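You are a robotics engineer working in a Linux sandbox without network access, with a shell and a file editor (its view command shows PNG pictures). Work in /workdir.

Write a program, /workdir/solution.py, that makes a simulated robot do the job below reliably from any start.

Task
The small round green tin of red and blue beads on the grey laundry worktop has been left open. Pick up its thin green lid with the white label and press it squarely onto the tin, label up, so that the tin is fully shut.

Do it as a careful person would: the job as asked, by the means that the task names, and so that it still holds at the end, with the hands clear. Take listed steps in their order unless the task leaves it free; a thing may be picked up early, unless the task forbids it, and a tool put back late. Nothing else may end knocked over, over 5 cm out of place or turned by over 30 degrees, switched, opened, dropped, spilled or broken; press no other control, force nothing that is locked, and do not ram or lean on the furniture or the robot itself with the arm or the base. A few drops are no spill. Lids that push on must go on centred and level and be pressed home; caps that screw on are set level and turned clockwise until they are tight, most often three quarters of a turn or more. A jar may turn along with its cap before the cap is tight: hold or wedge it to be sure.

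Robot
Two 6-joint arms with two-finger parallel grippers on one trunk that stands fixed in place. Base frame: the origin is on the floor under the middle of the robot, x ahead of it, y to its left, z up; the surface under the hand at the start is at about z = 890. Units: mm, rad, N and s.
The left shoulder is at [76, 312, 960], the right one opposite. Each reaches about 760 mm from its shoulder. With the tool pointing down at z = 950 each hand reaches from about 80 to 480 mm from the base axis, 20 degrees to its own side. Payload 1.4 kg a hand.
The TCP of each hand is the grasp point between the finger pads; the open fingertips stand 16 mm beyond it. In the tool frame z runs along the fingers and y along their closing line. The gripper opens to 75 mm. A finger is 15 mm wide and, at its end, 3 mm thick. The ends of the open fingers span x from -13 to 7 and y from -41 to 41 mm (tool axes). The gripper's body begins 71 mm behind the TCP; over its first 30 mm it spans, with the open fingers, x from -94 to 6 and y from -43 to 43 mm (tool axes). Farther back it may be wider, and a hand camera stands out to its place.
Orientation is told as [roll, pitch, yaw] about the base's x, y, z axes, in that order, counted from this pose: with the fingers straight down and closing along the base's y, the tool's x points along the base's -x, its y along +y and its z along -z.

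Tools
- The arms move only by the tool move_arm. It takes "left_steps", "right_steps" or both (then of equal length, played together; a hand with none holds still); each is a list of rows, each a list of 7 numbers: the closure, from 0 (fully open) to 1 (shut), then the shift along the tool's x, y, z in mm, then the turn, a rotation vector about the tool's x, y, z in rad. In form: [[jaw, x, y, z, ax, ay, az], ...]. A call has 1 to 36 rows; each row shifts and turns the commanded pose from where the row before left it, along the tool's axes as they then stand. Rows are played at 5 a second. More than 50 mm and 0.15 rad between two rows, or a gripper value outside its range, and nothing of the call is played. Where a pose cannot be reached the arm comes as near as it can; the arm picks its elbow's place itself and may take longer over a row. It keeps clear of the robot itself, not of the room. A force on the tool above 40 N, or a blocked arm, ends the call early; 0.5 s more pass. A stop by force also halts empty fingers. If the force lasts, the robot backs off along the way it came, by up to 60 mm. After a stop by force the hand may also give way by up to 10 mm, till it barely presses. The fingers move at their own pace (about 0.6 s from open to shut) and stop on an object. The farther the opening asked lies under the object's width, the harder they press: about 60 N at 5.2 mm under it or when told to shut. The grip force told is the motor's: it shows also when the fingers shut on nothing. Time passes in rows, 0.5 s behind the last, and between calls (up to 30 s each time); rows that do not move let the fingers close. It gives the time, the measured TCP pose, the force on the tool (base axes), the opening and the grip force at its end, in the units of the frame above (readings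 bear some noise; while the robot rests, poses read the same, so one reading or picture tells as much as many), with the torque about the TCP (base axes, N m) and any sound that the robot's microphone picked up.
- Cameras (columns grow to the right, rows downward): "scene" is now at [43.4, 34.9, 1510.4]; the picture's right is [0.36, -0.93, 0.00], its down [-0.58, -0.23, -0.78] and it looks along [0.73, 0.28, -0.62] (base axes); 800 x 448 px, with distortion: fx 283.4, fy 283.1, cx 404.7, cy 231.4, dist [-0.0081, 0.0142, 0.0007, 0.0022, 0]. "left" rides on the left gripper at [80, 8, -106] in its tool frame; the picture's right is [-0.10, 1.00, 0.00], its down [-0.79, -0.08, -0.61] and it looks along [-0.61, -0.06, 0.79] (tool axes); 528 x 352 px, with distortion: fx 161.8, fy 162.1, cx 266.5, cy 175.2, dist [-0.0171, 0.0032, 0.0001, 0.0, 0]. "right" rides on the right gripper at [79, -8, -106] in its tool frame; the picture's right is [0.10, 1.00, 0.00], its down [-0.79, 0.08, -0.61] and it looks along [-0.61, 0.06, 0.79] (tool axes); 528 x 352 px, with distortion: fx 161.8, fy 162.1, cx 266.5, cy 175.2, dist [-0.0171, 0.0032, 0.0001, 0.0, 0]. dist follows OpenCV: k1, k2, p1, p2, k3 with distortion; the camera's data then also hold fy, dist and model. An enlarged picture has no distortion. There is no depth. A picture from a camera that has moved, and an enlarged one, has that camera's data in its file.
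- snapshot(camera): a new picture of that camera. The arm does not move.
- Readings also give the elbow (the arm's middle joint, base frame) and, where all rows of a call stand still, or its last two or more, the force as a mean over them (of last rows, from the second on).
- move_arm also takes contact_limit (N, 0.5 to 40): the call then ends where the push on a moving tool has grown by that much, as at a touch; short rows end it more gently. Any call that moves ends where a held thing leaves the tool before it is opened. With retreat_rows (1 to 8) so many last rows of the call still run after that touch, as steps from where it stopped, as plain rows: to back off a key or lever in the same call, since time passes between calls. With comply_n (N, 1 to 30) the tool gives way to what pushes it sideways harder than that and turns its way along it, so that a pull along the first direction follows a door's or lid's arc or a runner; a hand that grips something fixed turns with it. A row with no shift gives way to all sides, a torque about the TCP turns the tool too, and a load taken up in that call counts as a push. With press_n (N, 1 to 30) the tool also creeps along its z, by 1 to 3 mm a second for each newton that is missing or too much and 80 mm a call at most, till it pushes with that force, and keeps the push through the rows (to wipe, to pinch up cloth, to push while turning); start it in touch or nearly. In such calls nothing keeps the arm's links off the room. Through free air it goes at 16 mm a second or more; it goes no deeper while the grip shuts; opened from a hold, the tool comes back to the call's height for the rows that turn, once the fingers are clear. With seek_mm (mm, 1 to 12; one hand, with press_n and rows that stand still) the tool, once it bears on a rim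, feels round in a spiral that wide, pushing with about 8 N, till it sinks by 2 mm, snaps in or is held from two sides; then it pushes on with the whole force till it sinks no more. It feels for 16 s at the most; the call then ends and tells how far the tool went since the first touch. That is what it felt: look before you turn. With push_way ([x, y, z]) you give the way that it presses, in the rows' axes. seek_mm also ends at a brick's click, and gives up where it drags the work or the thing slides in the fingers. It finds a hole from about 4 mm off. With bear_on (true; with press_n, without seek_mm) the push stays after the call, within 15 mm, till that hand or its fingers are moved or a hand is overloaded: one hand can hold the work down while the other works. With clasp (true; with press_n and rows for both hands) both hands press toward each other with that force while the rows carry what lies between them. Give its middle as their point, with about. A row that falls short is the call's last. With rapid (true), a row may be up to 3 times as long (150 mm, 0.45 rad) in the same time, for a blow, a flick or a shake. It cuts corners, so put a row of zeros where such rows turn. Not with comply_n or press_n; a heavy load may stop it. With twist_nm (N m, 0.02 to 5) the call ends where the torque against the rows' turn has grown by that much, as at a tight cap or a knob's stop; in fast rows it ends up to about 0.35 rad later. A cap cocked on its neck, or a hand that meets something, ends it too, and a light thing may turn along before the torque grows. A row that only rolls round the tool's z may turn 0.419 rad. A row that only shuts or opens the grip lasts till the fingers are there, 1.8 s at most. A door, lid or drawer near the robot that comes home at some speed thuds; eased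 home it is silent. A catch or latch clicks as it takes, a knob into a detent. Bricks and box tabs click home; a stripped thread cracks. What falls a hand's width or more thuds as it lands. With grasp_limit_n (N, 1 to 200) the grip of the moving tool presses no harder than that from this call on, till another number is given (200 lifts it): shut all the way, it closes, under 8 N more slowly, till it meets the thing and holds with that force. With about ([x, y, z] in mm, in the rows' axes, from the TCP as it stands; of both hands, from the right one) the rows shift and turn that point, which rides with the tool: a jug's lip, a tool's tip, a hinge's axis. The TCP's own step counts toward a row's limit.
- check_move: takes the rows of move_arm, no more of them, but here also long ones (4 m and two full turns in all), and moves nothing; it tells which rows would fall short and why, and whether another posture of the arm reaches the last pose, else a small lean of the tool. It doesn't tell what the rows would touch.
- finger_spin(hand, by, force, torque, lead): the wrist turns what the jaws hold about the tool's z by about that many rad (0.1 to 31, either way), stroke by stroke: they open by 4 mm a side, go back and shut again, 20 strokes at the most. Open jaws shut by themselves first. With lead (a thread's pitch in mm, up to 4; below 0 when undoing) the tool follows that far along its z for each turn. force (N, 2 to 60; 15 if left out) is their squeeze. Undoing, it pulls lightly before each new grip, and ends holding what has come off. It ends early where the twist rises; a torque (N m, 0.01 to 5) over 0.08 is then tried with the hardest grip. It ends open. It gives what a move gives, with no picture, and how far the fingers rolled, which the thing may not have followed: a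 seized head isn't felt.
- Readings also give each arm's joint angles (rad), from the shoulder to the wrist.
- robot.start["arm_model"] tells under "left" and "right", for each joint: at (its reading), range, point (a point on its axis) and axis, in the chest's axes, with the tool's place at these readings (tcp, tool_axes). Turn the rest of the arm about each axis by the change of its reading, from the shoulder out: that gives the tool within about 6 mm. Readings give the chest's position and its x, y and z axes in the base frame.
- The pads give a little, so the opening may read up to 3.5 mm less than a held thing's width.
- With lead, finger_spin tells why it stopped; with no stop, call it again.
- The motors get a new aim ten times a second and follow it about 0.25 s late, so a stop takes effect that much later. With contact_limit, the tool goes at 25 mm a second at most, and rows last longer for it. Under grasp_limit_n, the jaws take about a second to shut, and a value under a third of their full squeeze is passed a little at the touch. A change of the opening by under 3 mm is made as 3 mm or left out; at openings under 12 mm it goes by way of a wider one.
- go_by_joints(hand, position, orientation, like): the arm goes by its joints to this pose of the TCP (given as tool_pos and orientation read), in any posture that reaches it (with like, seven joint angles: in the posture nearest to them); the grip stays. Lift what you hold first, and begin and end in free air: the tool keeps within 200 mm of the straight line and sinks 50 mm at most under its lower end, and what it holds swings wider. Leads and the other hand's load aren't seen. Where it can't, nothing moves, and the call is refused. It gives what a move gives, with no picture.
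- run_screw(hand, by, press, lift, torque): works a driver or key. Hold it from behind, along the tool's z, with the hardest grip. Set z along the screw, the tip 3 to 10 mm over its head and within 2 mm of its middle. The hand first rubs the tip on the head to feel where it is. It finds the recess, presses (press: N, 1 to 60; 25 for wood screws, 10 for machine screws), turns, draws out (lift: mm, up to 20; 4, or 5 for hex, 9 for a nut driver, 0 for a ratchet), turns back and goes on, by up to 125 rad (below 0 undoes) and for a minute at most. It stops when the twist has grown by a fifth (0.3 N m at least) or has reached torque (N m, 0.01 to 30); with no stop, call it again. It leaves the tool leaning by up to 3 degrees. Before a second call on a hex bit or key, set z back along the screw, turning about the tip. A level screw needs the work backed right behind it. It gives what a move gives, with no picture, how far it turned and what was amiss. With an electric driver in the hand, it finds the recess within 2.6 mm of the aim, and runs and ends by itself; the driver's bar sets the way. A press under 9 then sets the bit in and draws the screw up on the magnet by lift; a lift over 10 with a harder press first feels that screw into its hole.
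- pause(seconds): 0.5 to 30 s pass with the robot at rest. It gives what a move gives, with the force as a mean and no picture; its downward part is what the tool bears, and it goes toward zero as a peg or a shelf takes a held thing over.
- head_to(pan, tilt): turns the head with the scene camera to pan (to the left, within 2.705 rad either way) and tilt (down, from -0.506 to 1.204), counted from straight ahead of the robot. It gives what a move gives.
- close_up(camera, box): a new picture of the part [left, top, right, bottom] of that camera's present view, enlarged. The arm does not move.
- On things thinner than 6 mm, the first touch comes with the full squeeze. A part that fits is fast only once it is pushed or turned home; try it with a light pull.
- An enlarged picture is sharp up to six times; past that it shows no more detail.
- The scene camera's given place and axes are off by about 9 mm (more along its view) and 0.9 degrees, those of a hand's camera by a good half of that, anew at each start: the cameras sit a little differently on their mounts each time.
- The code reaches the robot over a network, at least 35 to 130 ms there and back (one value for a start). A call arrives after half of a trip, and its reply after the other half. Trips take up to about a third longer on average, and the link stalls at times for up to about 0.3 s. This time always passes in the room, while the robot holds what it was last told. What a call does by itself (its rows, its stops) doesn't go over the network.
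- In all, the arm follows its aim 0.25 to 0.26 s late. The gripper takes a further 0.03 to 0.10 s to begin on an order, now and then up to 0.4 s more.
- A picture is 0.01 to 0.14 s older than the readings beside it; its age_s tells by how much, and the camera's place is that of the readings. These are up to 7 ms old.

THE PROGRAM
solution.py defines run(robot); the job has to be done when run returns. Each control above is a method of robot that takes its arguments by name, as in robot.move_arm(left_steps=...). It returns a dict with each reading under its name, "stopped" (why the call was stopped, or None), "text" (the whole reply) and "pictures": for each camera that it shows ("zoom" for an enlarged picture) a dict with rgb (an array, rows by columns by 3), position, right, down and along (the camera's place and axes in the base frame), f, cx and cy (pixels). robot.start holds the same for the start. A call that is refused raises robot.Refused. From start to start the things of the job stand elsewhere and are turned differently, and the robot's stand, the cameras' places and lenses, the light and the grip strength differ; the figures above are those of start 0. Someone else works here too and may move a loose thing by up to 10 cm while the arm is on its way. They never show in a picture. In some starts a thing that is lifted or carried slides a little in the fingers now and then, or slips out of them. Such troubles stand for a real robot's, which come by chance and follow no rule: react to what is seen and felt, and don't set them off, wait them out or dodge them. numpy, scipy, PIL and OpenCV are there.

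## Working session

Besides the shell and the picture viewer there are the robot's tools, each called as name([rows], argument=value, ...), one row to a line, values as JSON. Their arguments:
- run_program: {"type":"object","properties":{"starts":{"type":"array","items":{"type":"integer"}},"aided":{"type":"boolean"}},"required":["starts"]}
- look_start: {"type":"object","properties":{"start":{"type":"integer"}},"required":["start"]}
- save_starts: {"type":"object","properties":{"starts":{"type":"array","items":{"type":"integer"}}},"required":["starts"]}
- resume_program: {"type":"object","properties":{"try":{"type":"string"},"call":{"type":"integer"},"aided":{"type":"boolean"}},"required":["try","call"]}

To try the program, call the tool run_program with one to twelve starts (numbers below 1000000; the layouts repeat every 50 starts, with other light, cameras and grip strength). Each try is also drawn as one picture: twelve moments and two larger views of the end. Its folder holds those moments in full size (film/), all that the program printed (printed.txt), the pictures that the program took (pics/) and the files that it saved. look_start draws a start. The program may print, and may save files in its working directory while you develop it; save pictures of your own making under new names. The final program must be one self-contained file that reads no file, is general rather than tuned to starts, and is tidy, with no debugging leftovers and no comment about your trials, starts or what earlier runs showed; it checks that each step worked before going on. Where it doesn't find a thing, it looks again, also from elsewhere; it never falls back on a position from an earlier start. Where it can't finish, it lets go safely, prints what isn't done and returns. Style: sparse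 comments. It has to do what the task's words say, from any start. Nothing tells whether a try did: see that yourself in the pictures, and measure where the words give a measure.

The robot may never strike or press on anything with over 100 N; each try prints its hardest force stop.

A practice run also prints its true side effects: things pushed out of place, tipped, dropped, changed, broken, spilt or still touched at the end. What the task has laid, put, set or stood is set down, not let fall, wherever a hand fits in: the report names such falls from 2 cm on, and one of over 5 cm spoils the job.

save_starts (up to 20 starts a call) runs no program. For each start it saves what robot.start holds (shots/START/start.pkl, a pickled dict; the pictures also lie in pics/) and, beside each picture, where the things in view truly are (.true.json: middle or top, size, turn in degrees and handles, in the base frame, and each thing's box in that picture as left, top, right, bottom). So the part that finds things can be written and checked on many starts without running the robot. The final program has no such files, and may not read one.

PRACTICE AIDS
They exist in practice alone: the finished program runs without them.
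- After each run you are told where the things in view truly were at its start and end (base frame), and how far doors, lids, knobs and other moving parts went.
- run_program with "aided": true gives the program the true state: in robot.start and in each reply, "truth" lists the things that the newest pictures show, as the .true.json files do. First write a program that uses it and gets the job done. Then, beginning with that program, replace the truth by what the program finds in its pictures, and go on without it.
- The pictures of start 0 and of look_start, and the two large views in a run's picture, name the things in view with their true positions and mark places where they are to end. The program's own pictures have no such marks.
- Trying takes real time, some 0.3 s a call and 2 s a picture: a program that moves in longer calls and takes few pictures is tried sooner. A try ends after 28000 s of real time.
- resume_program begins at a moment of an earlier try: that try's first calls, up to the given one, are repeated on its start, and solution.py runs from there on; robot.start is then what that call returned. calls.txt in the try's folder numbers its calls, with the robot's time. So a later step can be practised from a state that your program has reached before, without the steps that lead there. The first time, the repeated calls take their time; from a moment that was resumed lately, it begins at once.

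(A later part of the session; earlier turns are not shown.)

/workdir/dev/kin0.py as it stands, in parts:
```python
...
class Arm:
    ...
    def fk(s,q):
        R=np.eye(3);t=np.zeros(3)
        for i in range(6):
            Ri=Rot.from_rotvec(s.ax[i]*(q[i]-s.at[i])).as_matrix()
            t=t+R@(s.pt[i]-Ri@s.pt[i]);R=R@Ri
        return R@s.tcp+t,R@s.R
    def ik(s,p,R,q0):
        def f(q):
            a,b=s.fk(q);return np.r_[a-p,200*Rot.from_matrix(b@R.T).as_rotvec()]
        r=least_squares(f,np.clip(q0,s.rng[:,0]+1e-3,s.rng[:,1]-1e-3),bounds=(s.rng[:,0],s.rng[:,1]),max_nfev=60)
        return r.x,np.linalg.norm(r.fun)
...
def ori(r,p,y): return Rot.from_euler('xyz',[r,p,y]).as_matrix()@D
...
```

run_program(starts=[1,4,8,16], aided=true)

```text
start 1: the program ran to its end; ended at 15 s after 19 calls; force stops 0; side effects: none; picture: runs/005_start1/film.png
truly, at the start (base frame, mm): small notions tin middle [479.0, -98.0, 899.0], turned -101.0 degrees; thimble middle [517.0, -200.0, 900.0], turned 90.0 degrees; sock middle [547.0, 395.0, 895.0], its own corners (two of the hem, then the upper outer ends) [[699.0, 513.0, 899.0], [497.0, 470.0, 892.0], [432.0, 232.0, 893.0], [511.0, 218.0, 894.0]], the middle of its top edge [576.0, 438.0, 892.0], 100% lying open; washing machine power button middle [304.0, -250.0, 760.0], slid to -0.0 (shut 0.0, open 2.0); washing machine start button middle [304.0, -355.0, 760.0], slid to -0.0 (shut 0.0, open 2.0); laundry capsule middle [795.0, -183.0, 898.0], turned 151.0 degrees; laundry capsule middle [793.0, -122.0, 899.0], turned 131.0 degrees; washing machine program dial middle [296.0, -95.0, 776.0], turned to -0.0 degrees (shut 0.0, open 315.0); notions tin lid middle [470.0, 70.0,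 892.0], turned 90.0 degrees; laundry capsule middle [800.0, -57.0, 898.0], turned 111.0 degrees; laundry capsule middle [793.0, 0.0, 899.0], turned 90.0 degrees
truly, at the end (base frame, mm): small notions tin middle [542.0, -30.0, 899.0], turned -101.0 degrees; thimble middle [517.0, -200.0, 900.0], turned 90.0 degrees; notions tin lid middle [470.0, 70.0, 892.0], turned 90.0 degrees; washing machine program dial middle [296.0, -95.0, 776.0], turned to -0.0 degrees (shut 0.0, open 315.0); washing machine soap drawer middle [387.0, 86.0, 770.0], slid to 0.0 (shut 0.0, open 200.0); washing machine power button middle [304.0, -250.0, 760.0], slid to -0.0 (shut 0.0, open 2.0); sock middle [547.0, 395.0, 895.0], its own corners (two of the hem, then the upper outer ends) [[699.0, 513.0, 899.0], [497.0, 470.0, 892.0], [432.0, 232.0, 893.0], [511.0, 218.0, 894.0]], the middle of its top edge [576.0, 438.0, 892.0], 100% lying open; laundry capsule middle [793.0, -122.0, 899.0], turned 131.0 degrees; laundry capsule middle [800.0, -57.0, 898.0], turned 111.0 degrees; laundry capsule middle [795.0, -183.0, 898.0], turned 151.0 degrees; washing machine start button middle [304.0, -355.0, 760.0], slid to -0.0 (shut 0.0, open 2.0); laundry capsule middle [793.0, 0.0, 899.0], turned 90.0 degrees; washer water valve middle [795.0, 120.0, 1078.0], turned to 0.0 degrees (shut 0.0, open 90.0)
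truly, parts that move: washing machine power button slides from 0 (shut) to 2 (open) mm: -0 at the start, -0 to -0 on the way, -0 at the end; washing machine start button slides from 0 (shut) to 2 (open) mm: -0 at the start, -0 to -0 on the way, -0 at the end; washing machine program dial turns from 0 (shut) to 315 (open) degrees: -0 at the start, -0 to -0 on the way, -0 at the end; washing machine soap drawer slides from 0 (shut) to 200 (open) mm: 0 at the start, 0 to 0 on the way, 0 at the end; washer water valve turns from 0 (shut) to 90 (open) degrees: 0 at the start, 0 to 0 on the way, 0 at the end
 [451.4  53.3 977. ] meas [452.4  51.1 981.4] err [ 1.  -2.2  4.4] [ 0.006 -0.006 -0.01 ] [-7.8, -6.9, -4.0] [0.73, 0.92, 0.0, 0.496, 1.281, 1.574, 0.007] 
 [458.9  60.  937. ] meas [460.3  59.6 935.7] err [ 1.4 -0.4 -1.3] [ 0.     0.002 -0.008] [5.1, 4.4, 2.9] [0.731, 0.918, 0.0, 0.684, 1.103, 1.573, 0.007] 
 [ 456.5 -108.9  984. ] meas [ 457.1 -107.4  980.3] err [ 0.6  1.5 -3.7] [-0.008  0.01  -0.005] [4.7, 3.3, 2.7] [0.454, 0.433, 0.0, 1.306, 0.977, 1.576, 0.007] 
 [ 465.5 -104.5  944. ] meas [ 466.6 -102.8  952.3] err [1.1 1.7 8.3] [ 0.004 -0.016 -0.006] [-0.3, 1.6, 3.0] [0.452, 0.447, 0.0, 1.405, 0.836, 1.578, 0.007]

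start 4: the program ran to its end; ended at 16 s after 19 calls; force stops 0; side effects: none; picture: runs/005_start4/film.png
truly, at the start (base frame, mm): small notions tin middle [628.0, 6.0, 899.0], turned 97.0 degrees; thimble middle [517.0, -200.0, 900.0], turned 90.0 degrees; sock middle [547.0, 395.0, 895.0], its own corners (two of the hem, then the upper outer ends) [[699.0, 513.0, 899.0], [497.0, 470.0, 892.0], [432.0, 232.0, 893.0], [511.0, 218.0, 894.0]], the middle of its top edge [576.0, 438.0, 892.0], 100% lying open; laundry capsule middle [795.0, -183.0, 898.0], turned 151.0 degrees; laundry capsule middle [793.0, -122.0, 899.0], turned 131.0 degrees; washing machine program dial middle [296.0, -95.0, 776.0], turned to -0.0 degrees (shut 0.0, open 315.0); notions tin lid middle [470.0, 70.0, 892.0], turned 90.0 degrees; laundry capsule middle [800.0, -57.0, 898.0], turned 111.0 degrees; laundry capsule middle [793.0, 0.0, 899.0], turned 90.0 degrees
truly, at the end (base frame, mm): small notions tin middle [628.0, 6.0, 899.0], turned 97.0 degrees; thimble middle [517.0, -200.0, 900.0], turned 90.0 degrees; notions tin lid middle [470.0, 70.0, 892.0], turned 90.0 degrees; laundry capsule middle [793.0, 0.0, 899.0], turned 90.0 degrees; laundry capsule middle [800.0, -57.0, 898.0], turned 111.0 degrees; washer water valve middle [795.0, 120.0, 1078.0], turned to 0.0 degrees (shut 0.0, open 90.0); laundry capsule middle [793.0, -122.0, 899.0], turned 131.0 degrees; laundry capsule middle [795.0, -183.0, 898.0], turned 151.0 degrees; washing machine soap drawer middle [387.0, 86.0, 770.0], slid to 0.0 (shut 0.0, open 200.0); washing machine program dial middle [296.0, -95.0, 776.0], turned to -0.0 degrees (shut 0.0, open 315.0); sock middle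 [547.0, 395.0, 895.0], its own corners (two of the hem, then the upper outer ends) [[699.0, 513.0, 899.0], [497.0, 470.0, 892.0], [432.0, 232.0, 893.0], [511.0, 218.0, 894.0]], the middle of its top edge [576.0, 438.0, 892.0], 100% lying open
truly, parts that move: washing machine program dial turns from 0 (shut) to 315 (open) degrees: -0 at the start, -0 to -0 on the way, -0 at the end; washing machine soap drawer slides from 0 (shut) to 200 (open) mm: 0 at the start, 0 to 0 on the way, 0 at the end; washer water valve turns from 0 (shut) to 90 (open) degrees: 0 at the start, 0 to 0 on the way, 0 at the end
 [448.2  82.2 977. ] meas [448.7  84.8 975.7] err [ 0.5  2.6 -1.3] [-0.003  0.01   0.002] [-2.6, 2.4, 0.2] [0.503, 0.182, 0.0, 1.768, 0.466, 1.56, 0.0] 
 [456.9  77.3 937. ] meas [459.3  77.7 943.6] err [2.4 0.4 6.6] [-0.01  -0.005  0.   ] [1.0, 0.2, 2.3] [0.504, 0.243, 0.0, 1.831, 0.325, 1.562, 0.0] 
 [605.8  17.5 984. ] meas [595.8  16.1 976. ] err [-10.   -1.4  -8. ] [ 0.007  0.018 -0.007] [7.3, -4.2, 1.1] [0.487, 1.038, 0.0, 0.398, 0.991, 1.571, 0.003] 
 [614.7  12.9 944. ] meas [611.2  10.8 964.2] err [-3.5 -2.1 20.2] [-0.027 -0.047 -0.002] [1.2, -1.3, 2.7] [0.483, 0.967, 0.0, 0.623, 0.764, 1.571, 0.003]

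start 8: the program ran to its end; ended at 16 s after 20 calls; force stops 0; side effects: none; picture: runs/005_start8/film.png
truly, at the start (base frame, mm): small notions tin middle [604.0, 41.0, 899.0], turned 58.0 degrees; washing machine start button middle [354.0, -355.0, 760.0], slid to -0.0 (shut 0.0, open 2.0); washing machine power button middle [354.0, -250.0, 760.0], slid to -0.0 (shut 0.0, open 2.0); washing machine program dial middle [346.0, -95.0, 776.0], turned to -0.0 degrees (shut 0.0, open 315.0); washing machine soap drawer middle [437.0, 86.0, 770.0], slid to 0.0 (shut 0.0, open 200.0); thimble middle [567.0, -200.0, 900.0], turned 90.0 degrees; sock middle [597.0, 395.0, 895.0], its own corners (two of the hem, then the upper outer ends) [[749.0, 513.0, 899.0], [547.0, 470.0, 892.0], [482.0, 232.0, 893.0], [561.0, 218.0, 894.0]], the middle of its top edge [626.0, 438.0, 892.0], 100% lying open; notions tin lid middle [520.0, 70.0, 892.0], turned 90.0 degrees; right laundry door middle [377.0, 475.0, 476.0], turned to 0.0 degrees (shut 0.0, open 90.0)
truly, at the end (base frame, mm): small notions tin middle [604.0, 41.0, 899.0], turned 58.0 degrees; notions tin lid middle [520.0, 70.0, 892.0], turned 90.0 degrees; washing machine start button middle [354.0, -355.0, 760.0], slid to -0.0 (shut 0.0, open 2.0); washing machine power button middle [354.0, -250.0, 760.0], slid to -0.0 (shut 0.0, open 2.0); washing machine program dial middle [346.0, -95.0, 776.0], turned to -0.0 degrees (shut 0.0, open 315.0); washing machine soap drawer middle [437.0, 86.0, 770.0], slid to 0.0 (shut 0.0, open 200.0); thimble middle [567.0, -200.0, 900.0], turned 90.0 degrees; laundry capsule middle [843.0, 0.0, 899.0], turned 90.0 degrees; washer water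 valve middle [845.0, 120.0, 1078.0], turned to 0.0 degrees (shut 0.0, open 90.0); laundry capsule middle [850.0, -57.0, 898.0], turned 111.0 degrees; laundry capsule middle [843.0, -122.0, 899.0], turned 131.0 degrees; sock middle [597.0, 395.0, 895.0], its own corners (two of the hem, then the upper outer ends) [[749.0, 513.0, 899.0], [547.0, 470.0, 892.0], [482.0, 232.0, 893.0], [561.0, 218.0, 894.0]], the middle of its top edge [626.0, 438.0, 892.0], 100% lying open; laundry capsule middle [845.0, -183.0, 898.0], turned 151.0 degrees
truly, parts that move: washing machine start button slides from 0 (shut) to 2 (open) mm: -0 at the start, -0 to -0 on the way, -0 at the end; washing machine power button slides from 0 (shut) to 2 (open) mm: -0 at the start, -0 to -0 on the way, -0 at the end; washing machine program dial turns from 0 (shut) to 315 (open) degrees: -0 at the start, -0 to -0 on the way, -0 at the end; washing machine soap drawer slides from 0 (shut) to 200 (open) mm: 0 at the start, 0 to 0 on the way, 0 at the end; right laundry door turns from 0 (shut) to 90 (open) degrees: 0 at the start, 0 to 0 on the way, 0 at the end; washer water valve turns from 0 (shut) to 90 (open) degrees: 0 at the start, 0 to 0 on the way, 0 at the end
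 [497.6  81.2 977. ] meas [495.   84.6 977.1] err [-2.6  3.4  0.1] [-0.005  0.01   0.008] [-0.7, 2.1, -0.5] [0.457, 0.442, 0.0, 1.365, 0.73, 1.566, 0.007] 
 [506.6  76.7 937. ] meas [506.9  77.6 943.6] err [0.3 0.9 6.6] [-0.009 -0.009  0.002] [0.1, 1.1, 1.5] [0.461, 0.49, 0.0, 1.435, 0.595, 1.567, 0.002] 
 [581.4  51.7 984. ] meas [581.8  48.9 992.4] err [ 0.4 -2.8  8.4] [-0.014 -0.026 -0.003] [-4.7, 1.9, -0.2] [0.449, 1.026, 0.0, 0.314, 1.161, 1.569, 0.0] 
 [590.5  47.4 944. ] meas [588.5  47.2 932.4] err [ -2.   -0.2 -11.6] [ 0.011  0.026 -0.002] [13.0, -6.6, 2.6] [0.445, 1.023, 0.0, 0.548, 0.988, 1.569, 0.0]

start 16: the program ran to its end; ended at 19 s after 20 calls; force stops 0; side effects: none; picture: runs/005_start16/film.png
truly, at the start (base frame, mm): small notions tin middle [601.0, -95.0, 899.0], turned 148.0 degrees; washing machine power button middle [354.0, -250.0, 760.0], slid to -0.0 (shut 0.0, open 2.0); washing machine start button middle [354.0, -355.0, 760.0], slid to -0.0 (shut 0.0, open 2.0); washing machine program dial middle [346.0, -95.0, 776.0], turned to -0.0 degrees (shut 0.0, open 315.0); washing machine soap drawer middle [437.0, 86.0, 770.0], slid to 0.0 (shut 0.0, open 200.0); thimble middle [567.0, -200.0, 900.0], turned 90.0 degrees; sock middle [597.0, 395.0, 895.0], its own corners (two of the hem, then the upper outer ends) [[749.0, 513.0, 899.0], [547.0, 470.0, 892.0], [482.0, 232.0, 893.0], [561.0, 218.0, 894.0]], the middle of its top edge [626.0, 438.0, 892.0], 100% lying open; notions tin lid middle [520.0, 70.0, 892.0], turned 90.0 degrees
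truly, at the end (base frame, mm): small notions tin middle [640.0, -177.0, 899.0], turned 143.0 degrees; thimble middle [567.0, -200.0, 900.0], turned 90.0 degrees; notions tin lid middle [520.0, 70.0, 892.0], turned 90.0 degrees; washing machine soap drawer middle [437.0, 86.0, 770.0], slid to 0.0 (shut 0.0, open 200.0); laundry capsule middle [843.0, -122.0, 899.0], turned 131.0 degrees; laundry capsule middle [850.0, -57.0, 898.0], turned 111.0 degrees; laundry capsule middle [845.0, -183.0, 898.0], turned 151.0 degrees; sock middle [597.0, 395.0, 895.0], its own corners (two of the hem, then the upper outer ends) [[749.0, 513.0, 899.0], [547.0, 470.0, 892.0], [482.0, 232.0, 893.0], [561.0, 218.0, 894.0]], the middle of its top edge [626.0, 438.0, 892.0], 100% lying open; laundry capsule middle [843.0, 0.0, 899.0], turned 90.0 degrees; washing machine program dial middle [346.0, -95.0, 776.0], turned to -0.0 degrees (shut 0.0, open 315.0); washing machine power button middle [354.0, -250.0, 760.0], slid to -0.0 (shut 0.0, open 2.0); washer water valve middle [845.0, 120.0, 1078.0], turned to 0.0 degrees (shut 0.0, open 90.0); washing machine start button middle [354.0, -355.0, 760.0], slid to -0.0 (shut 0.0, open 2.0)
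truly, parts that move: washing machine power button slides from 0 (shut) to 2 (open) mm: -0 at the start, -0 to -0 on the way, -0 at the end; washing machine start button slides from 0 (shut) to 2 (open) mm: -0 at the start, -0 to -0 on the way, -0 at the end; washing machine program dial turns from 0 (shut) to 315 (open) degrees: -0 at the start, -0 to -0 on the way, -0 at the end; washing machine soap drawer slides from 0 (shut) to 200 (open) mm: 0 at the start, 0 to 0 on the way, 0 at the end; washer water valve turns from 0 (shut) to 90 (open) degrees: 0 at the start, 0 to 0 on the way, 0 at the end
 [500.5  54.3 977. ] meas [503.9  52.7 981.8] err [ 3.4 -1.6  4.8] [ 0.012 -0.01  -0.012] [-5.9, -5.5, -0.9] [0.672, 1.007, 0.0, 0.372, 1.183, 1.573, 0.007] 
 [508.3  60.6 937. ] meas [508.7  58.8 929.6] err [ 0.4 -1.8 -7.4] [-0.006  0.01  -0.009] [9.4, 6.3, 2.3] [0.674, 0.977, 0.0, 0.635, 0.977, 1.574, 0.007] 
 [ 577.6 -103.9  984. ] meas [ 576.  -103.2  985. ] err [-1.6  0.7  1. ] [-0.002 -0.004 -0.001] [9.3, 4.3, 4.5] [0.367, 0.867, 0.0, 0.62, 1.087, 1.576, 0.002] 
 [ 587.  -100.3  944. ] meas [ 584.8 -100.4  943.7] err [-2.2 -0.1 -0.3] [-0.001 -0.001 -0.002] [8.7, 4.3, 3.7] [0.365, 0.866, 0.0, 0.789, 0.923, 1.574, 0.003]
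```

```bash
cd /workdir/dev; cat > mont.py <<'E'
import cv2,numpy as np
def montage(ims,cols,path,flip=False,scale=1):
    ims=[cv2.resize(i,None,fx=scale,fy=scale,interpolation=cv2.INTER_AREA) if scale!=1 else i for i in ims]
    h=max(i.shape[0] for i in ims);w=max(i.shape[1] for i in ims)
    M=np.zeros((h*((len(ims)+cols-1)//cols),w*cols,3),np.uint8)
    for k,i in enumerate(ims):
        if flip:i=i[::-1,::-1]
        M[k//cols*h:k//cols*h+i.shape[0],k%cols*w:k%cols*w+i.shape[1]]=i
    cv2.imwrite(path,M[:,:,::-1])
E
python3 -c "
import pickle
from mont import *
ims=[]
for s in (4,8):
    L=pickle.load(open(f'../runs/005_start{s}/log.pkl','rb'))['out']
    ims+=[L[i]['pic']['rgb'] for i in (1,3,4,5,6,7)]
montage(ims,3,'../pics/a.png')
"
```

```text
(no output)
```

View /workdir/pics/a.png

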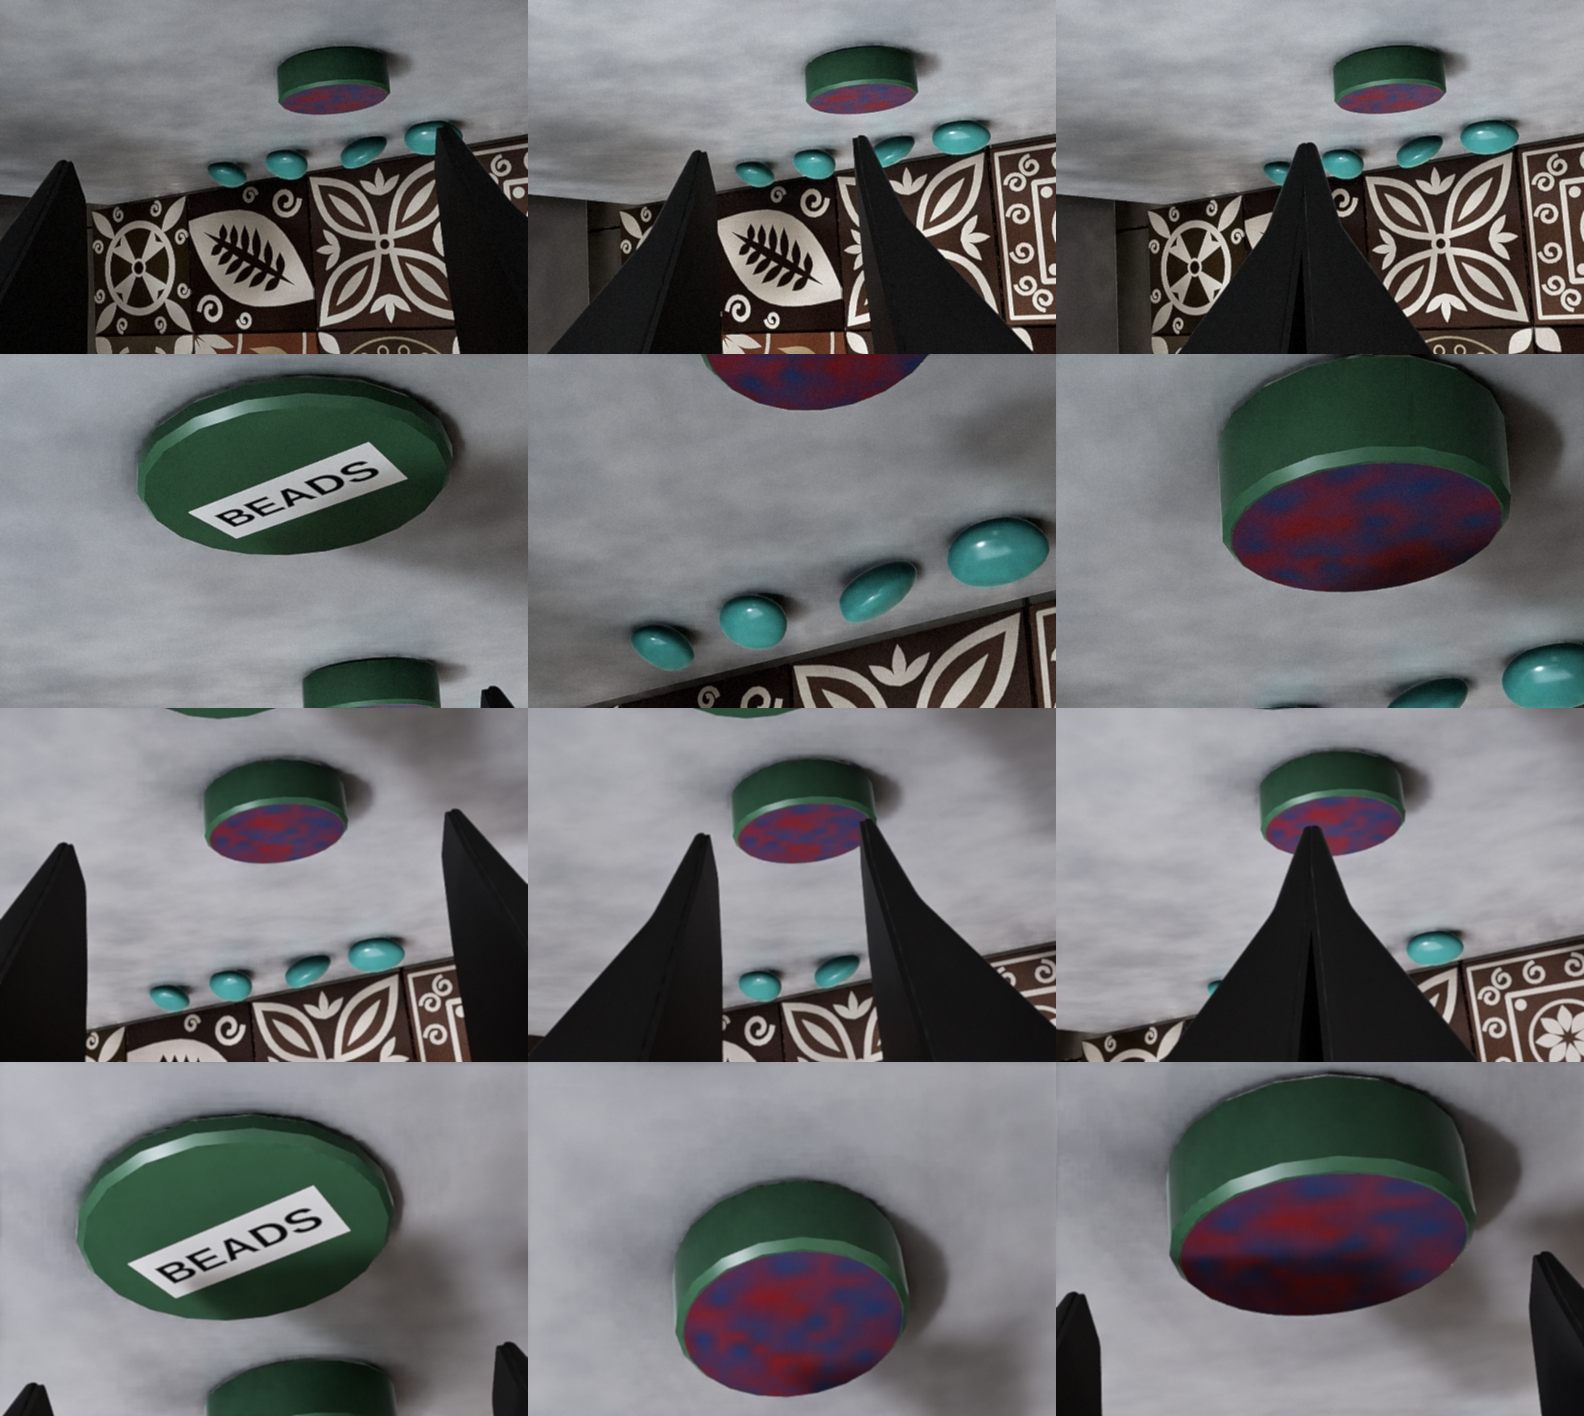

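```bash
cd /workdir/dev; python3 -c "
import pickle,cv2
from mont import *
L=pickle.load(open(f'../runs/005_start8/log.pkl','rb'))['out']
M=pickle.load(open(f'../runs/005_start4/log.pkl','rb'))['out']
def c(i,x,y): return cv2.resize(i['pic']['rgb'][y:y+100,x:x+130],None,fx=4,fy=4,interpolation=cv2.INTER_CUBIC)
ims=[c(L[5],65,100),c(L[5],285,60),c(M[5],120,50),c(L[7],100,120),c(L[1],10,110),c(L[1],395,80)]
ims=[(255*(i/255.)**.7).astype('uint8') for i in ims]
montage(ims,3,'../pics/a.png')
for l in M: print(l['tag'],l['pic']['age_s'],l['pic']['position'],l['pic']['along'],l['pic']['f'],l['pic']['cx'],l['pic']['cy'],l['r']['left_tool_pos'],l['r']['left_grip_width'])
"
```

```text
Traceback (most recent call last):
  File "<string>", line 10, in <module>
    for l in M: print(l['tag'],l['pic']['age_s'],l['pic']['position'],l['pic']['along'],l['pic']['f'],l['pic']['cx'],l['pic']['cy'],l['r']['left_tool_pos'],l['r']['left_grip_width'])
                                                                                                                                    ~~~~~~^^^^^^^^^^^^^^^^^
KeyError: 'left_tool_pos'
```

View /workdir/pics/a.png

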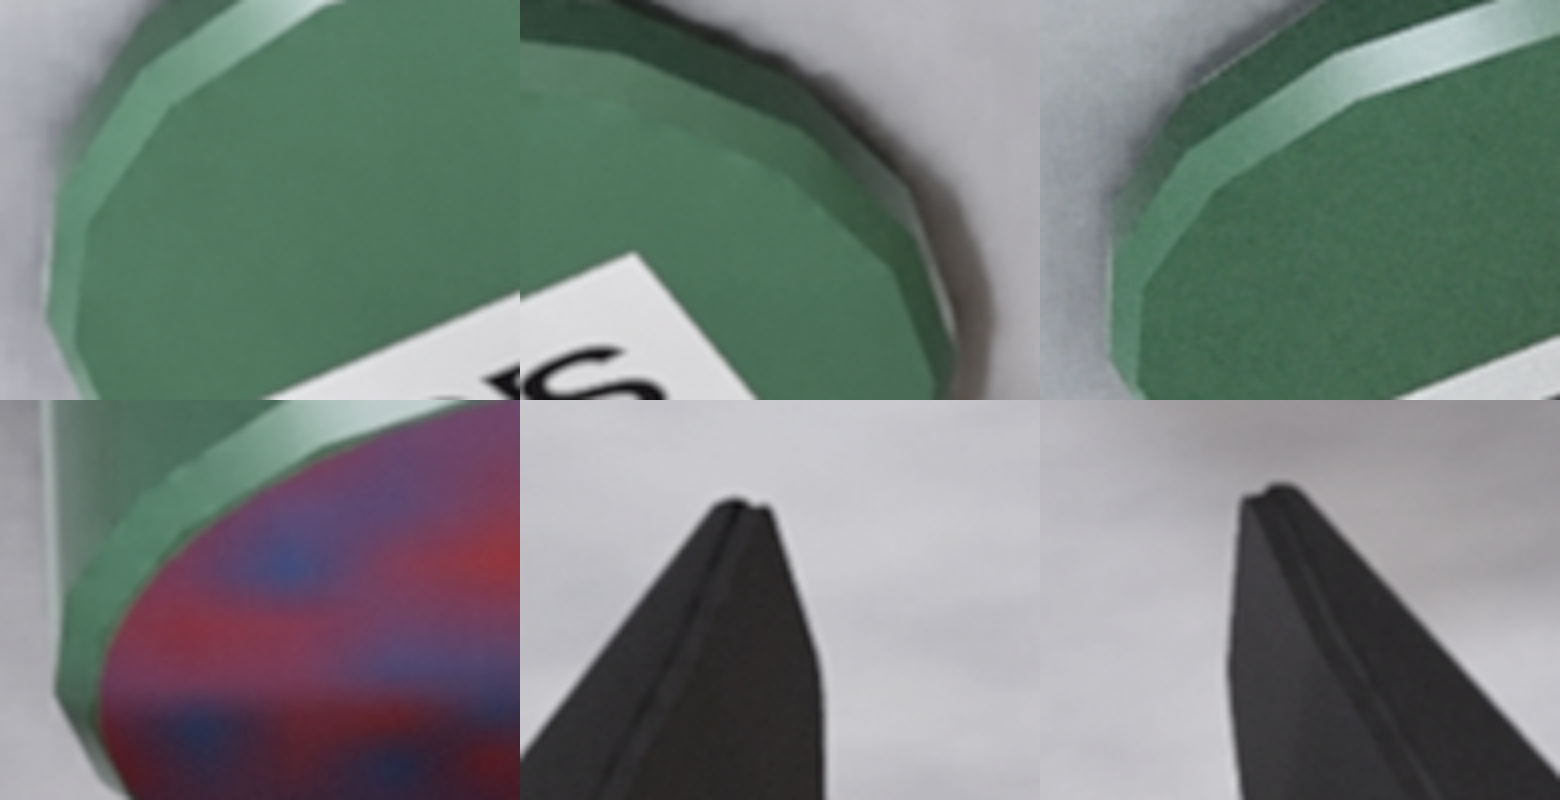

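```bash
cd /workdir/dev; cat > vis0.py <<'E'
import cv2,numpy as np
from scipy import ndimage as ndi
from scipy.spatial.transform import Rotation as Rot
from scipy.optimize import least_squares
class View:
    def __init__(s,pic):
        s.rgb=pic['rgb'].astype(np.float32);s.f=pic['f'];s.fy=pic.get('fy',s.f);s.c=np.array([pic['cx'],pic['cy']])
        s.R=np.c_[pic['right'],pic['down'],pic['along']];s.p=np.array(pic['position'])
        im=cv2.GaussianBlur(s.rgb,(0,0),1.)
        t=im.sum(2);grey=(np.ptp(im,axis=2)<.08*t)&(t>150)
        g=np.median(im[grey],axis=0);s.white=g.mean();im=im*g.mean()/g;s.im=im
        r,gg,b=np.moveaxis(im,2,0);t=r+gg+b+25
        s.green=(gg-np.maximum(r,b))/t; s.bead=(np.maximum(r,b)-gg)/t
    def proj(s,P): return P[...,:2]/P[...,2:]*[s.f,s.fy]+s.c
    def ray(s,u): return np.concatenate([(u-s.c)/[s.f,s.fy],np.ones(u.shape[:-1]+(1,))],-1)
    def prof(s,im,u,n,w):
        k=np.arange(-w,w+.01,.5);q=(u[:,None]+n[:,None]*k[None,:,None]).astype(np.float32)
        return k,cv2.remap(im,q[...,0],q[...,1],cv2.INTER_LINEAR,borderMode=cv2.BORDER_REPLICATE)
    def edge(s,u,n,w):
        k,p=s.prof(s.rgb,u,n,w+2)
        d=p[:,:3].mean(1)-p[:,-3:].mean(1);d/=np.linalg.norm(d,axis=1)[:,None]+1e-6
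        a=(p*d[:,None]).sum(2);g=-ndi.gaussian_filter1d(a,1.4,axis=1,order=1)
        i=g[:,3:-3].argmax(1)+3;r=np.arange(len(u));y0,y1,y2=g[r,i-1],g[r,i],g[r,i+1]
        return k[i]+.25*np.clip((y0-y2)/np.minimum(y0-2*y1+y2,-1e-6),-2,2),y1
def contour(m):
    c=max(cv2.findContours(m.astype('uint8'),cv2.RETR_EXTERNAL,cv2.CHAIN_APPROX_NONE)[0],key=cv2.contourArea)
    return c
def refine(v,c,w=3):
    c=c.astype(float);cs=ndi.gaussian_filter1d(c,3,axis=0,mode='wrap');t=np.roll(cs,-3,0)-np.roll(cs,3,0);n=np.c_[t[:,1],-t[:,0]];n/=np.linalg.norm(n,axis=1)[:,None]
    if ((cs-cs.mean(0))*n).sum()<0:n=-n
    d,g=v.edge(cs,n,w);return cs+n*d[:,None],g
def onplane(v,u,R,t):
    r=v.ray(u);return ((r*((t@R[:,2])/(r@R[:,2]))[:,None]-t)@R)[:,:2]
E
cat > an2.py <<'E'
import pickle
from vis0 import *
np.set_printoptions(linewidth=200,suppress=True,precision=2)
for s in (1,4,8,16):
  L=pickle.load(open(f'../runs/005_start{s}/log.pkl','rb'))['out']
  for l in L:
    v=View(l['pic']);up=v.R.T@[0,0,1.]
    if l['tag'].startswith('lid'):
        m=v.green>.05;c=contour(m);F=cv2.drawContours(np.zeros(m.shape,'uint8'),[cv2.convexHull(c)],-1,1,-1)
        F=cv2.erode(F,np.ones((9,9)))
        w=(F>0)&(v.green<.03)&(v.im.sum(2)>250);cw=contour(w);e,g=refine(v,cw[:,0])
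        eo,go=refine(v,c[:,0])
        R0=Rot.align_vectors([up],[[0,0,1]])[0].as_matrix()
        t0=v.ray(e.mean(0))*v.f*58/np.ptp(c[:,0,0]);xy=onplane(v,e,R0,t0);a=np.linalg.svd(xy-xy.mean(0))[2][0]
        R0=R0@Rot.from_euler('z',np.arctan2(a[1],a[0])).as_matrix()
        far=eo[:,1]>eo[:,1].mean()+.35*(eo[:,1].max()-eo[:,1].mean())
        def f(x):
            R=Rot.from_rotvec(x[:3]).as_matrix()@R0;t=x[3:6]
            q=onplane(v,e,R,t);a=np.maximum(abs(q[:,0])-x[6],abs(q[:,1])-x[7])
            return np.r_[a,np.linalg.norm(onplane(v,eo[far],R,t)-x[8:10],axis=1)-27.5,x[8:10]*30]
        r=least_squares(f,np.r_[0,0,0,t0,20,7,0,0],loss='soft_l1',f_scale=.1);x=r.x
        R=Rot.from_rotvec(x[:3]).as_matrix()@R0
        print(s,l['tag'],x[6:],'rms',np.std(r.fun).round(3),'pos',v.R@x[3:6]+v.p,'n',np.degrees(v.R@R[:,2]),'cam',v.p)
        if l['tag']=='lid_lo' and s==8:
            q=onplane(v,eo[far],R,x[3:6]);print(np.c_[np.degrees(np.arctan2(q[:,1],q[:,0])),np.linalg.norm(q,axis=1)][::7].T)
    if l['tag'].startswith('tin'):
        m=v.bead>.06
        if m.sum()<3000: continue
        c=contour(m);e,g=refine(v,c[:,0])
        R0=Rot.align_vectors([up],[[0,0,1]])[0].as_matrix()
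        t0=v.ray(e.mean(0))*v.f*52/np.ptp(c[:,0,0])
        def f(x):
            R=Rot.from_rotvec(R0@[x[0],x[1],0]).as_matrix()@R0
            return np.linalg.norm(onplane(v,e,R,x[2:]),axis=1)-26
        r=least_squares(f,np.r_[0,0,t0],loss='soft_l1',f_scale=.1);x=r.x
        R=Rot.from_rotvec(R0@[x[0],x[1],0]).as_matrix()@R0
        print(s,l['tag'],'rms',np.std(r.fun).round(3),'pos',v.R@x[2:]+v.p,'n',np.degrees(v.R@R[:,2]),'cam',v.p)
E
python3 an2.py
```

```text
1 lid_hi [19.3   7.74 -0.    0.  ] rms 0.122 pos [468.83  65.54 903.36] n [ 1.    1.   57.28] cam [ 369.4  -32.6 1043.8]
1 lid_lo [19.45  7.79 -0.    0.  ] rms 0.118 pos [470.43  68.31 900.49] n [ 0.39  0.46 57.29] cam [378.1 -23.7 999.1]
1 tin_hi rms 0.185 pos [ 484.08 -100.28  907.95] n [  0.08  -0.42 -57.29] cam [ 355.6 -164.3 1045.4]
1 tin_lo rms 2.87 pos [482.95 -84.69 953.81] n [ 38.09  21.39 -37.08] cam [ 363.5 -160.5 1013.8]
4 lid_hi [19.48  7.9  -0.   -0.  ] rms 0.12 pos [460.54  82.69 890.99] n [ 3.92 -2.28 57.12] cam [ 339.1  156.  1002.4]
4 lid_lo [19.57  7.94  0.   -0.  ] rms 0.103 pos [463.45  80.98 889.68] n [ 3.82 -2.25 57.12] cam [349.6 149.3 968. ]
4 tin_hi rms 0.0 pos [ 506.89   71.96 1006.94] n [  7.78 -10.08 -55.86] cam [ 484.7   84.4 1001.6]
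4 tin_lo rms 0.203 pos [627.65  15.92 902.35] n [ 3.36 -2.14 57.16] cam [498.7  79.7 982.9]
8 lid_hi [19.44  7.92 -0.   -0.  ] rms 0.131 pos [506.33  69.17 903.18] n [ 0.64  1.99 57.26] cam [ 384.8  145.7 1019.2]
8 lid_lo [19.55  7.95 -0.   -0.  ] rms 0.092 pos [507.48  70.78 900.32] n [ 0.55  2.27 57.25] cam [396.2 140.2 983.5]
[[-32.67 -28.86 -23.66 -17.94 -12.82  -7.45  -1.96   2.43   6.37  10.46  14.51  18.49  21.94  25.35  28.81  32.28  35.81  39.01  42.16  45.41  48.65  51.87  55.06  58.27  61.44  64.64  67.85  71.04
   74.35  77.69  81.06  84.37  87.67  91.19  94.98  98.8  102.58 106.29 110.6  115.33 119.96 124.75 130.37 135.74]
 [ 28.36  27.48  27.53  27.69  27.44  27.38  27.62  27.5   27.36  27.4   27.49  27.66  27.49  27.4   27.42  27.52  27.77  27.52  27.46  27.42  27.49  27.63  27.67  27.49  27.44  27.45  27.47  27.62
   27.56  27.44  27.37  27.46  27.6   27.64  27.48  27.37  27.42  27.59  27.55  27.43  27.5   27.64  27.5   27.52]]
8 tin_hi rms 0.173 pos [602.01  39.48 923.65] n [-1.4   3.1  57.19] cam [ 468.9  110.1 1029.2]
8 tin_lo rms 0.182 pos [596.06  45.14 910.72] n [ 0.12  2.31 57.25] cam [479.4 106.5 978.7]
16 lid_hi [19.61  7.9  -0.    0.  ] rms 0.126 pos [520.54  82.52 903.8 ] n [ 0.83 -0.94 57.29] cam [ 410.2  -30.2 1028.2]
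16 lid_lo [19.73  7.97 -0.    0.  ] rms 0.094 pos [522.01  83.06 901.77] n [ 0.49 -1.37 57.28] cam [416.6 -23.7 979.1]
16 tin_hi rms 0.164 pos [611.69 -84.23 910.5 ] n [  0.39   1.22 -57.28] cam [ 462.5 -154.7 1032. ]
16 tin_lo rms 3.504 pos [ 767.25 -111.7   841.67] n [ 22.52   9.44 -51.83] cam [ 471.2 -151.1  991.7]
```

```bash
cd /workdir/dev; cat > an3.py <<'E'
import pickle,numpy as np
from kin0 import *
s=pickle.load(open('../shots/9/start.pkl','rb'))
A=Arm(s['arm_model']['left'],np.array(s['chest position']))
L=pickle.load(open('../runs/004_start9/log.pkl','rb'))
np.set_printoptions(linewidth=200,suppress=True,precision=3)
E=[];T=[];E2=[]
for i,l in enumerate(L):
    qm=np.array(l['r']['left_joint angles'])[[0,1,3,4,5,6]]
    qc,e=A.ik(l['cp'],l['cR'],qm);qi,e=A.ik(np.array(l['r']['left_tool_pos']),ori(*l['r']['left_orientation']),qm)
    p,R=A.fk(qm);J=np.zeros((6,6))
    for k in range(6):
        d=np.zeros(6);d[k]=1e-5;p1,R1=A.fk(qm+d);J[:3,k]=(p1-p)/1e-5/1000;J[3:,k]=Rot.from_matrix(R1@R.T).as_rotvec()/1e-5
    T.append(J.T@np.r_[l['r']['left_wrist_force'],l['r']['left_moment']]);E.append(qc-qm);E2.append(qi-qm)
E=np.array(E);T=np.array(T)
for k in range(6):
    c=np.polyfit(E[:,k],T[:,k],1);print(k,c,np.std(T[:,k]-np.polyval(c,E[:,k])),np.corrcoef(E[:,k],T[:,k])[0,1],np.std(T[:,k])/np.std(E[:,k]))
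print(np.mean(E2,0)*1000,np.std(E2,0)*1000)
print(J)
E
python3 an3.py
cat > an4.py <<'E'
import pickle
from vis0 import *
np.set_printoptions(linewidth=200,suppress=True,precision=2)
D=np.diag([-1.,1,-1])
for s in (1,4,8,16):
  LL=pickle.load(open(f'../runs/005_start{s}/log.pkl','rb'));L=LL['out'];st=LL['start'];h=L[0]['h']
  R0=Rot.from_euler('xyz',st[h+'_orientation']).as_matrix()@D;v0=View(st['pictures'][h]);Rc=R0.T@v0.R;pc=R0.T@(v0.p-st[h+'_tool_pos'])
  print(s,h,pc,Rot.from_matrix(Rc).as_rotvec(degrees=True))
  for l in L:
    if l['tag']!='fing' or l['jaw']==1: continue
    v=View(l['pic']);m=(v.im.sum(2)<130)&(abs(v.green)<.04)&(v.bead<.04)
    m=cv2.morphologyEx(m.astype('uint8'),cv2.MORPH_OPEN,np.ones((3,3)));n,lab=cv2.connectedComponents(m)
    ap=[]
    for x in (2,525) if l['jaw']<.5 else (100,440):
        ys,xs=np.nonzero(lab==lab[350,x]);i=ys==ys.min();ap.append([xs[i].mean(),ys.min()])
    r=v.ray(np.array(ap,float))@Rc.T
    w=75*(1-l['jaw'])+2.5
    A=np.c_[r[0],-r[1]];d=np.linalg.lstsq(A,[0,-w,0],rcond=None)[0]
    print('  ',l['jaw'],ap,pc+r[0]*d[0],pc+r[1]*d[1])
E
python3 an4.py
```

```text
0 [-42.551   0.049] 0.245006778969776 -0.3964250558075811 107.3370134900636
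1 [43.199  0.002] 0.607795568707267 0.5495538220531946 78.60682510674847
2 [-150.451    0.093] 0.9715133465707605 -0.7822411897153136 192.33283985635185
3 [121.639   0.264] 0.8994572731530672 0.6303885282829459 192.9594198217523
4 [ 6.692 -0.011] 0.09025850114267633 0.23833772841505038 28.07824842089849
5 [-10.574  -0.019] 0.037329898719626324 -0.7131125487054396 14.828170137524195
[ 0.36  -0.507  0.853  0.113  0.057  0.368] [0.67  0.944 1.415 1.396 0.868 0.786]
[[-0.229 -0.004 -0.208 -0.203  0.081 -0.022]
 [-0.409  0.002  0.116  0.114  0.145 -0.038]
 [ 0.    -0.448 -0.326 -0.074 -0.     0.   ]
 [-0.     0.488  0.488  0.488  0.77  -0.41 ]
 [-0.     0.873  0.873  0.873 -0.431  0.231]
 [-1.    -0.     0.    -0.     0.47   0.882]]
1 right [  79.21   -7.23 -106.99] [-30.5  -27.74  81.13]
   0 [[np.float64(75.0), np.int64(126)], [np.float64(438.5), np.int64(157)]] [  4.47 -40.58  14.85] [ 4.36 36.92 14.78]
   0.25 [[np.float64(120.5), np.int64(130)], [np.float64(396.0), np.int64(153)]] [  4.42 -31.16  14.86] [ 4.42 27.59 14.86]
   0.6 [[np.float64(182.0), np.int64(135)], [np.float64(337.0), np.int64(148)]] [  5.71 -18.1   12.81] [ 5.7  14.4  12.81]
4 left [  79.19    8.88 -106.36] [-28.49 -31.41  91.72]
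   0 [[np.float64(63.0), np.int64(160)], [np.float64(263.5), np.int64(0)]] [-10.35 -54.03  38.81] [22.66  1.81 49.78]
   0.25 [[np.float64(108.0), np.int64(157)], [np.float64(398.0), np.int64(130)]] [  8.74 -31.16   7.58] [ 9.23 27.59  7.88]
   0.6 [[np.float64(170.0), np.int64(151)], [np.float64(333.5), np.int64(137)]] [ 10.17 -17.83   5.59] [10.23 14.67  5.63]
8 left [  80.58    6.77 -106.18] [-28.56 -31.39  91.69]
   0 [[np.float64(1.0), np.int64(305)], [np.float64(455.0), np.int64(102)]] [ 12.17 -39.11 -36.33] [ 32.24  29.7  -22.37]
   0.25 [[np.float64(109.5), np.int64(132)], [np.float64(406.5), np.int64(107)]] [ 14.64 -30.07   7.85] [14.61 28.68  7.84]
   0.6 [[np.float64(172.5), np.int64(127)], [np.float64(341.0), np.int64(112)]] [ 16.26 -16.74   4.92] [16.38 15.76  4.99]
16 right [  79.77   -7.57 -107.01] [-30.49 -27.9   81.15]
   0 [[np.float64(117.0), np.int64(148)], [np.float64(526.0), np.int64(156)]] [ 11.05 -28.55  -1.74] [15.12 48.65  0.86]
   0.25 [[np.float64(159.0), np.int64(151)], [np.float64(418.0), np.int64(173)]] [ -2.57 -23.46  19.31] [-2.73 35.29 19.22]
   0.6 [[np.float64(216.0), np.int64(156)], [np.float64(362.5), np.int64(168)]] [ -0.84 -10.68  16.52] [-0.84 21.82 16.52]
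```

```bash
cd /workdir/dev; cat >> an3.py <<'E'
W=np.array([np.r_[l['r']['left_wrist_force'],l['r']['left_moment']] for l in L])
X=np.c_[E,np.ones(len(E))]
C=np.linalg.lstsq(X,W,rcond=None)[0];print('coef W per e');print(C[:6].T);print(np.std(W-X@C,0),np.std(W,0))
for K in ([80,80,80,10,10,10],[80,80,80,40,10,10]):
    print(K);print(np.linalg.inv(J.T)@np.diag(K))
E
python3 an3.py | tail -23
```

```text
 [-1.    -0.     0.    -0.     0.47   0.882]]
coef W per e
[[ 119.024 -259.824  168.497  -63.625 -116.887   37.098]
 [ -15.24   160.636  -90.95    20.289  111.584   20.106]
 [  33.394  -25.076  139.158  -34.717  -93.823   69.661]
 [   0.727   -0.564   -0.043   -2.71    -6.334    3.309]
 [  -0.673   -1.34     0.301   -3.938    0.669    0.489]
 [   3.095   -0.512   -0.246    0.317   -5.849   -6.72 ]]
[1.947 1.175 0.953 0.024 0.031 0.025] [4.093 2.335 1.698 0.031 0.046 0.042]
[80, 80, 80, 10, 10, 10]
[[ -91.069  294.779 -437.352   17.84    -5.354  -10.046]
 [-162.813 -164.812  244.481   -9.926   -9.573  -17.96 ]
 [  -0.      -7.459 -306.232   39.211   -0.       0.   ]
 [  27.265   38.108  -68.102    8.633    9.305   -1.097]
 [ -15.251   68.12  -121.578   15.409   -5.205    0.614]
 [   7.358   -0.115    0.188   -0.027    5.136    9.637]]
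[80, 80, 80, 40, 10, 10]
[[ -91.069  294.779 -437.352   71.36    -5.354  -10.046]
 [-162.813 -164.812  244.481  -39.702   -9.573  -17.96 ]
 [  -0.      -7.459 -306.232  156.846   -0.       0.   ]
 [  27.265   38.108  -68.102   34.532    9.305   -1.097]
 [ -15.251   68.12  -121.578   61.635   -5.205    0.614]
 [   7.358   -0.115    0.188   -0.108    5.136    9.637]]
```

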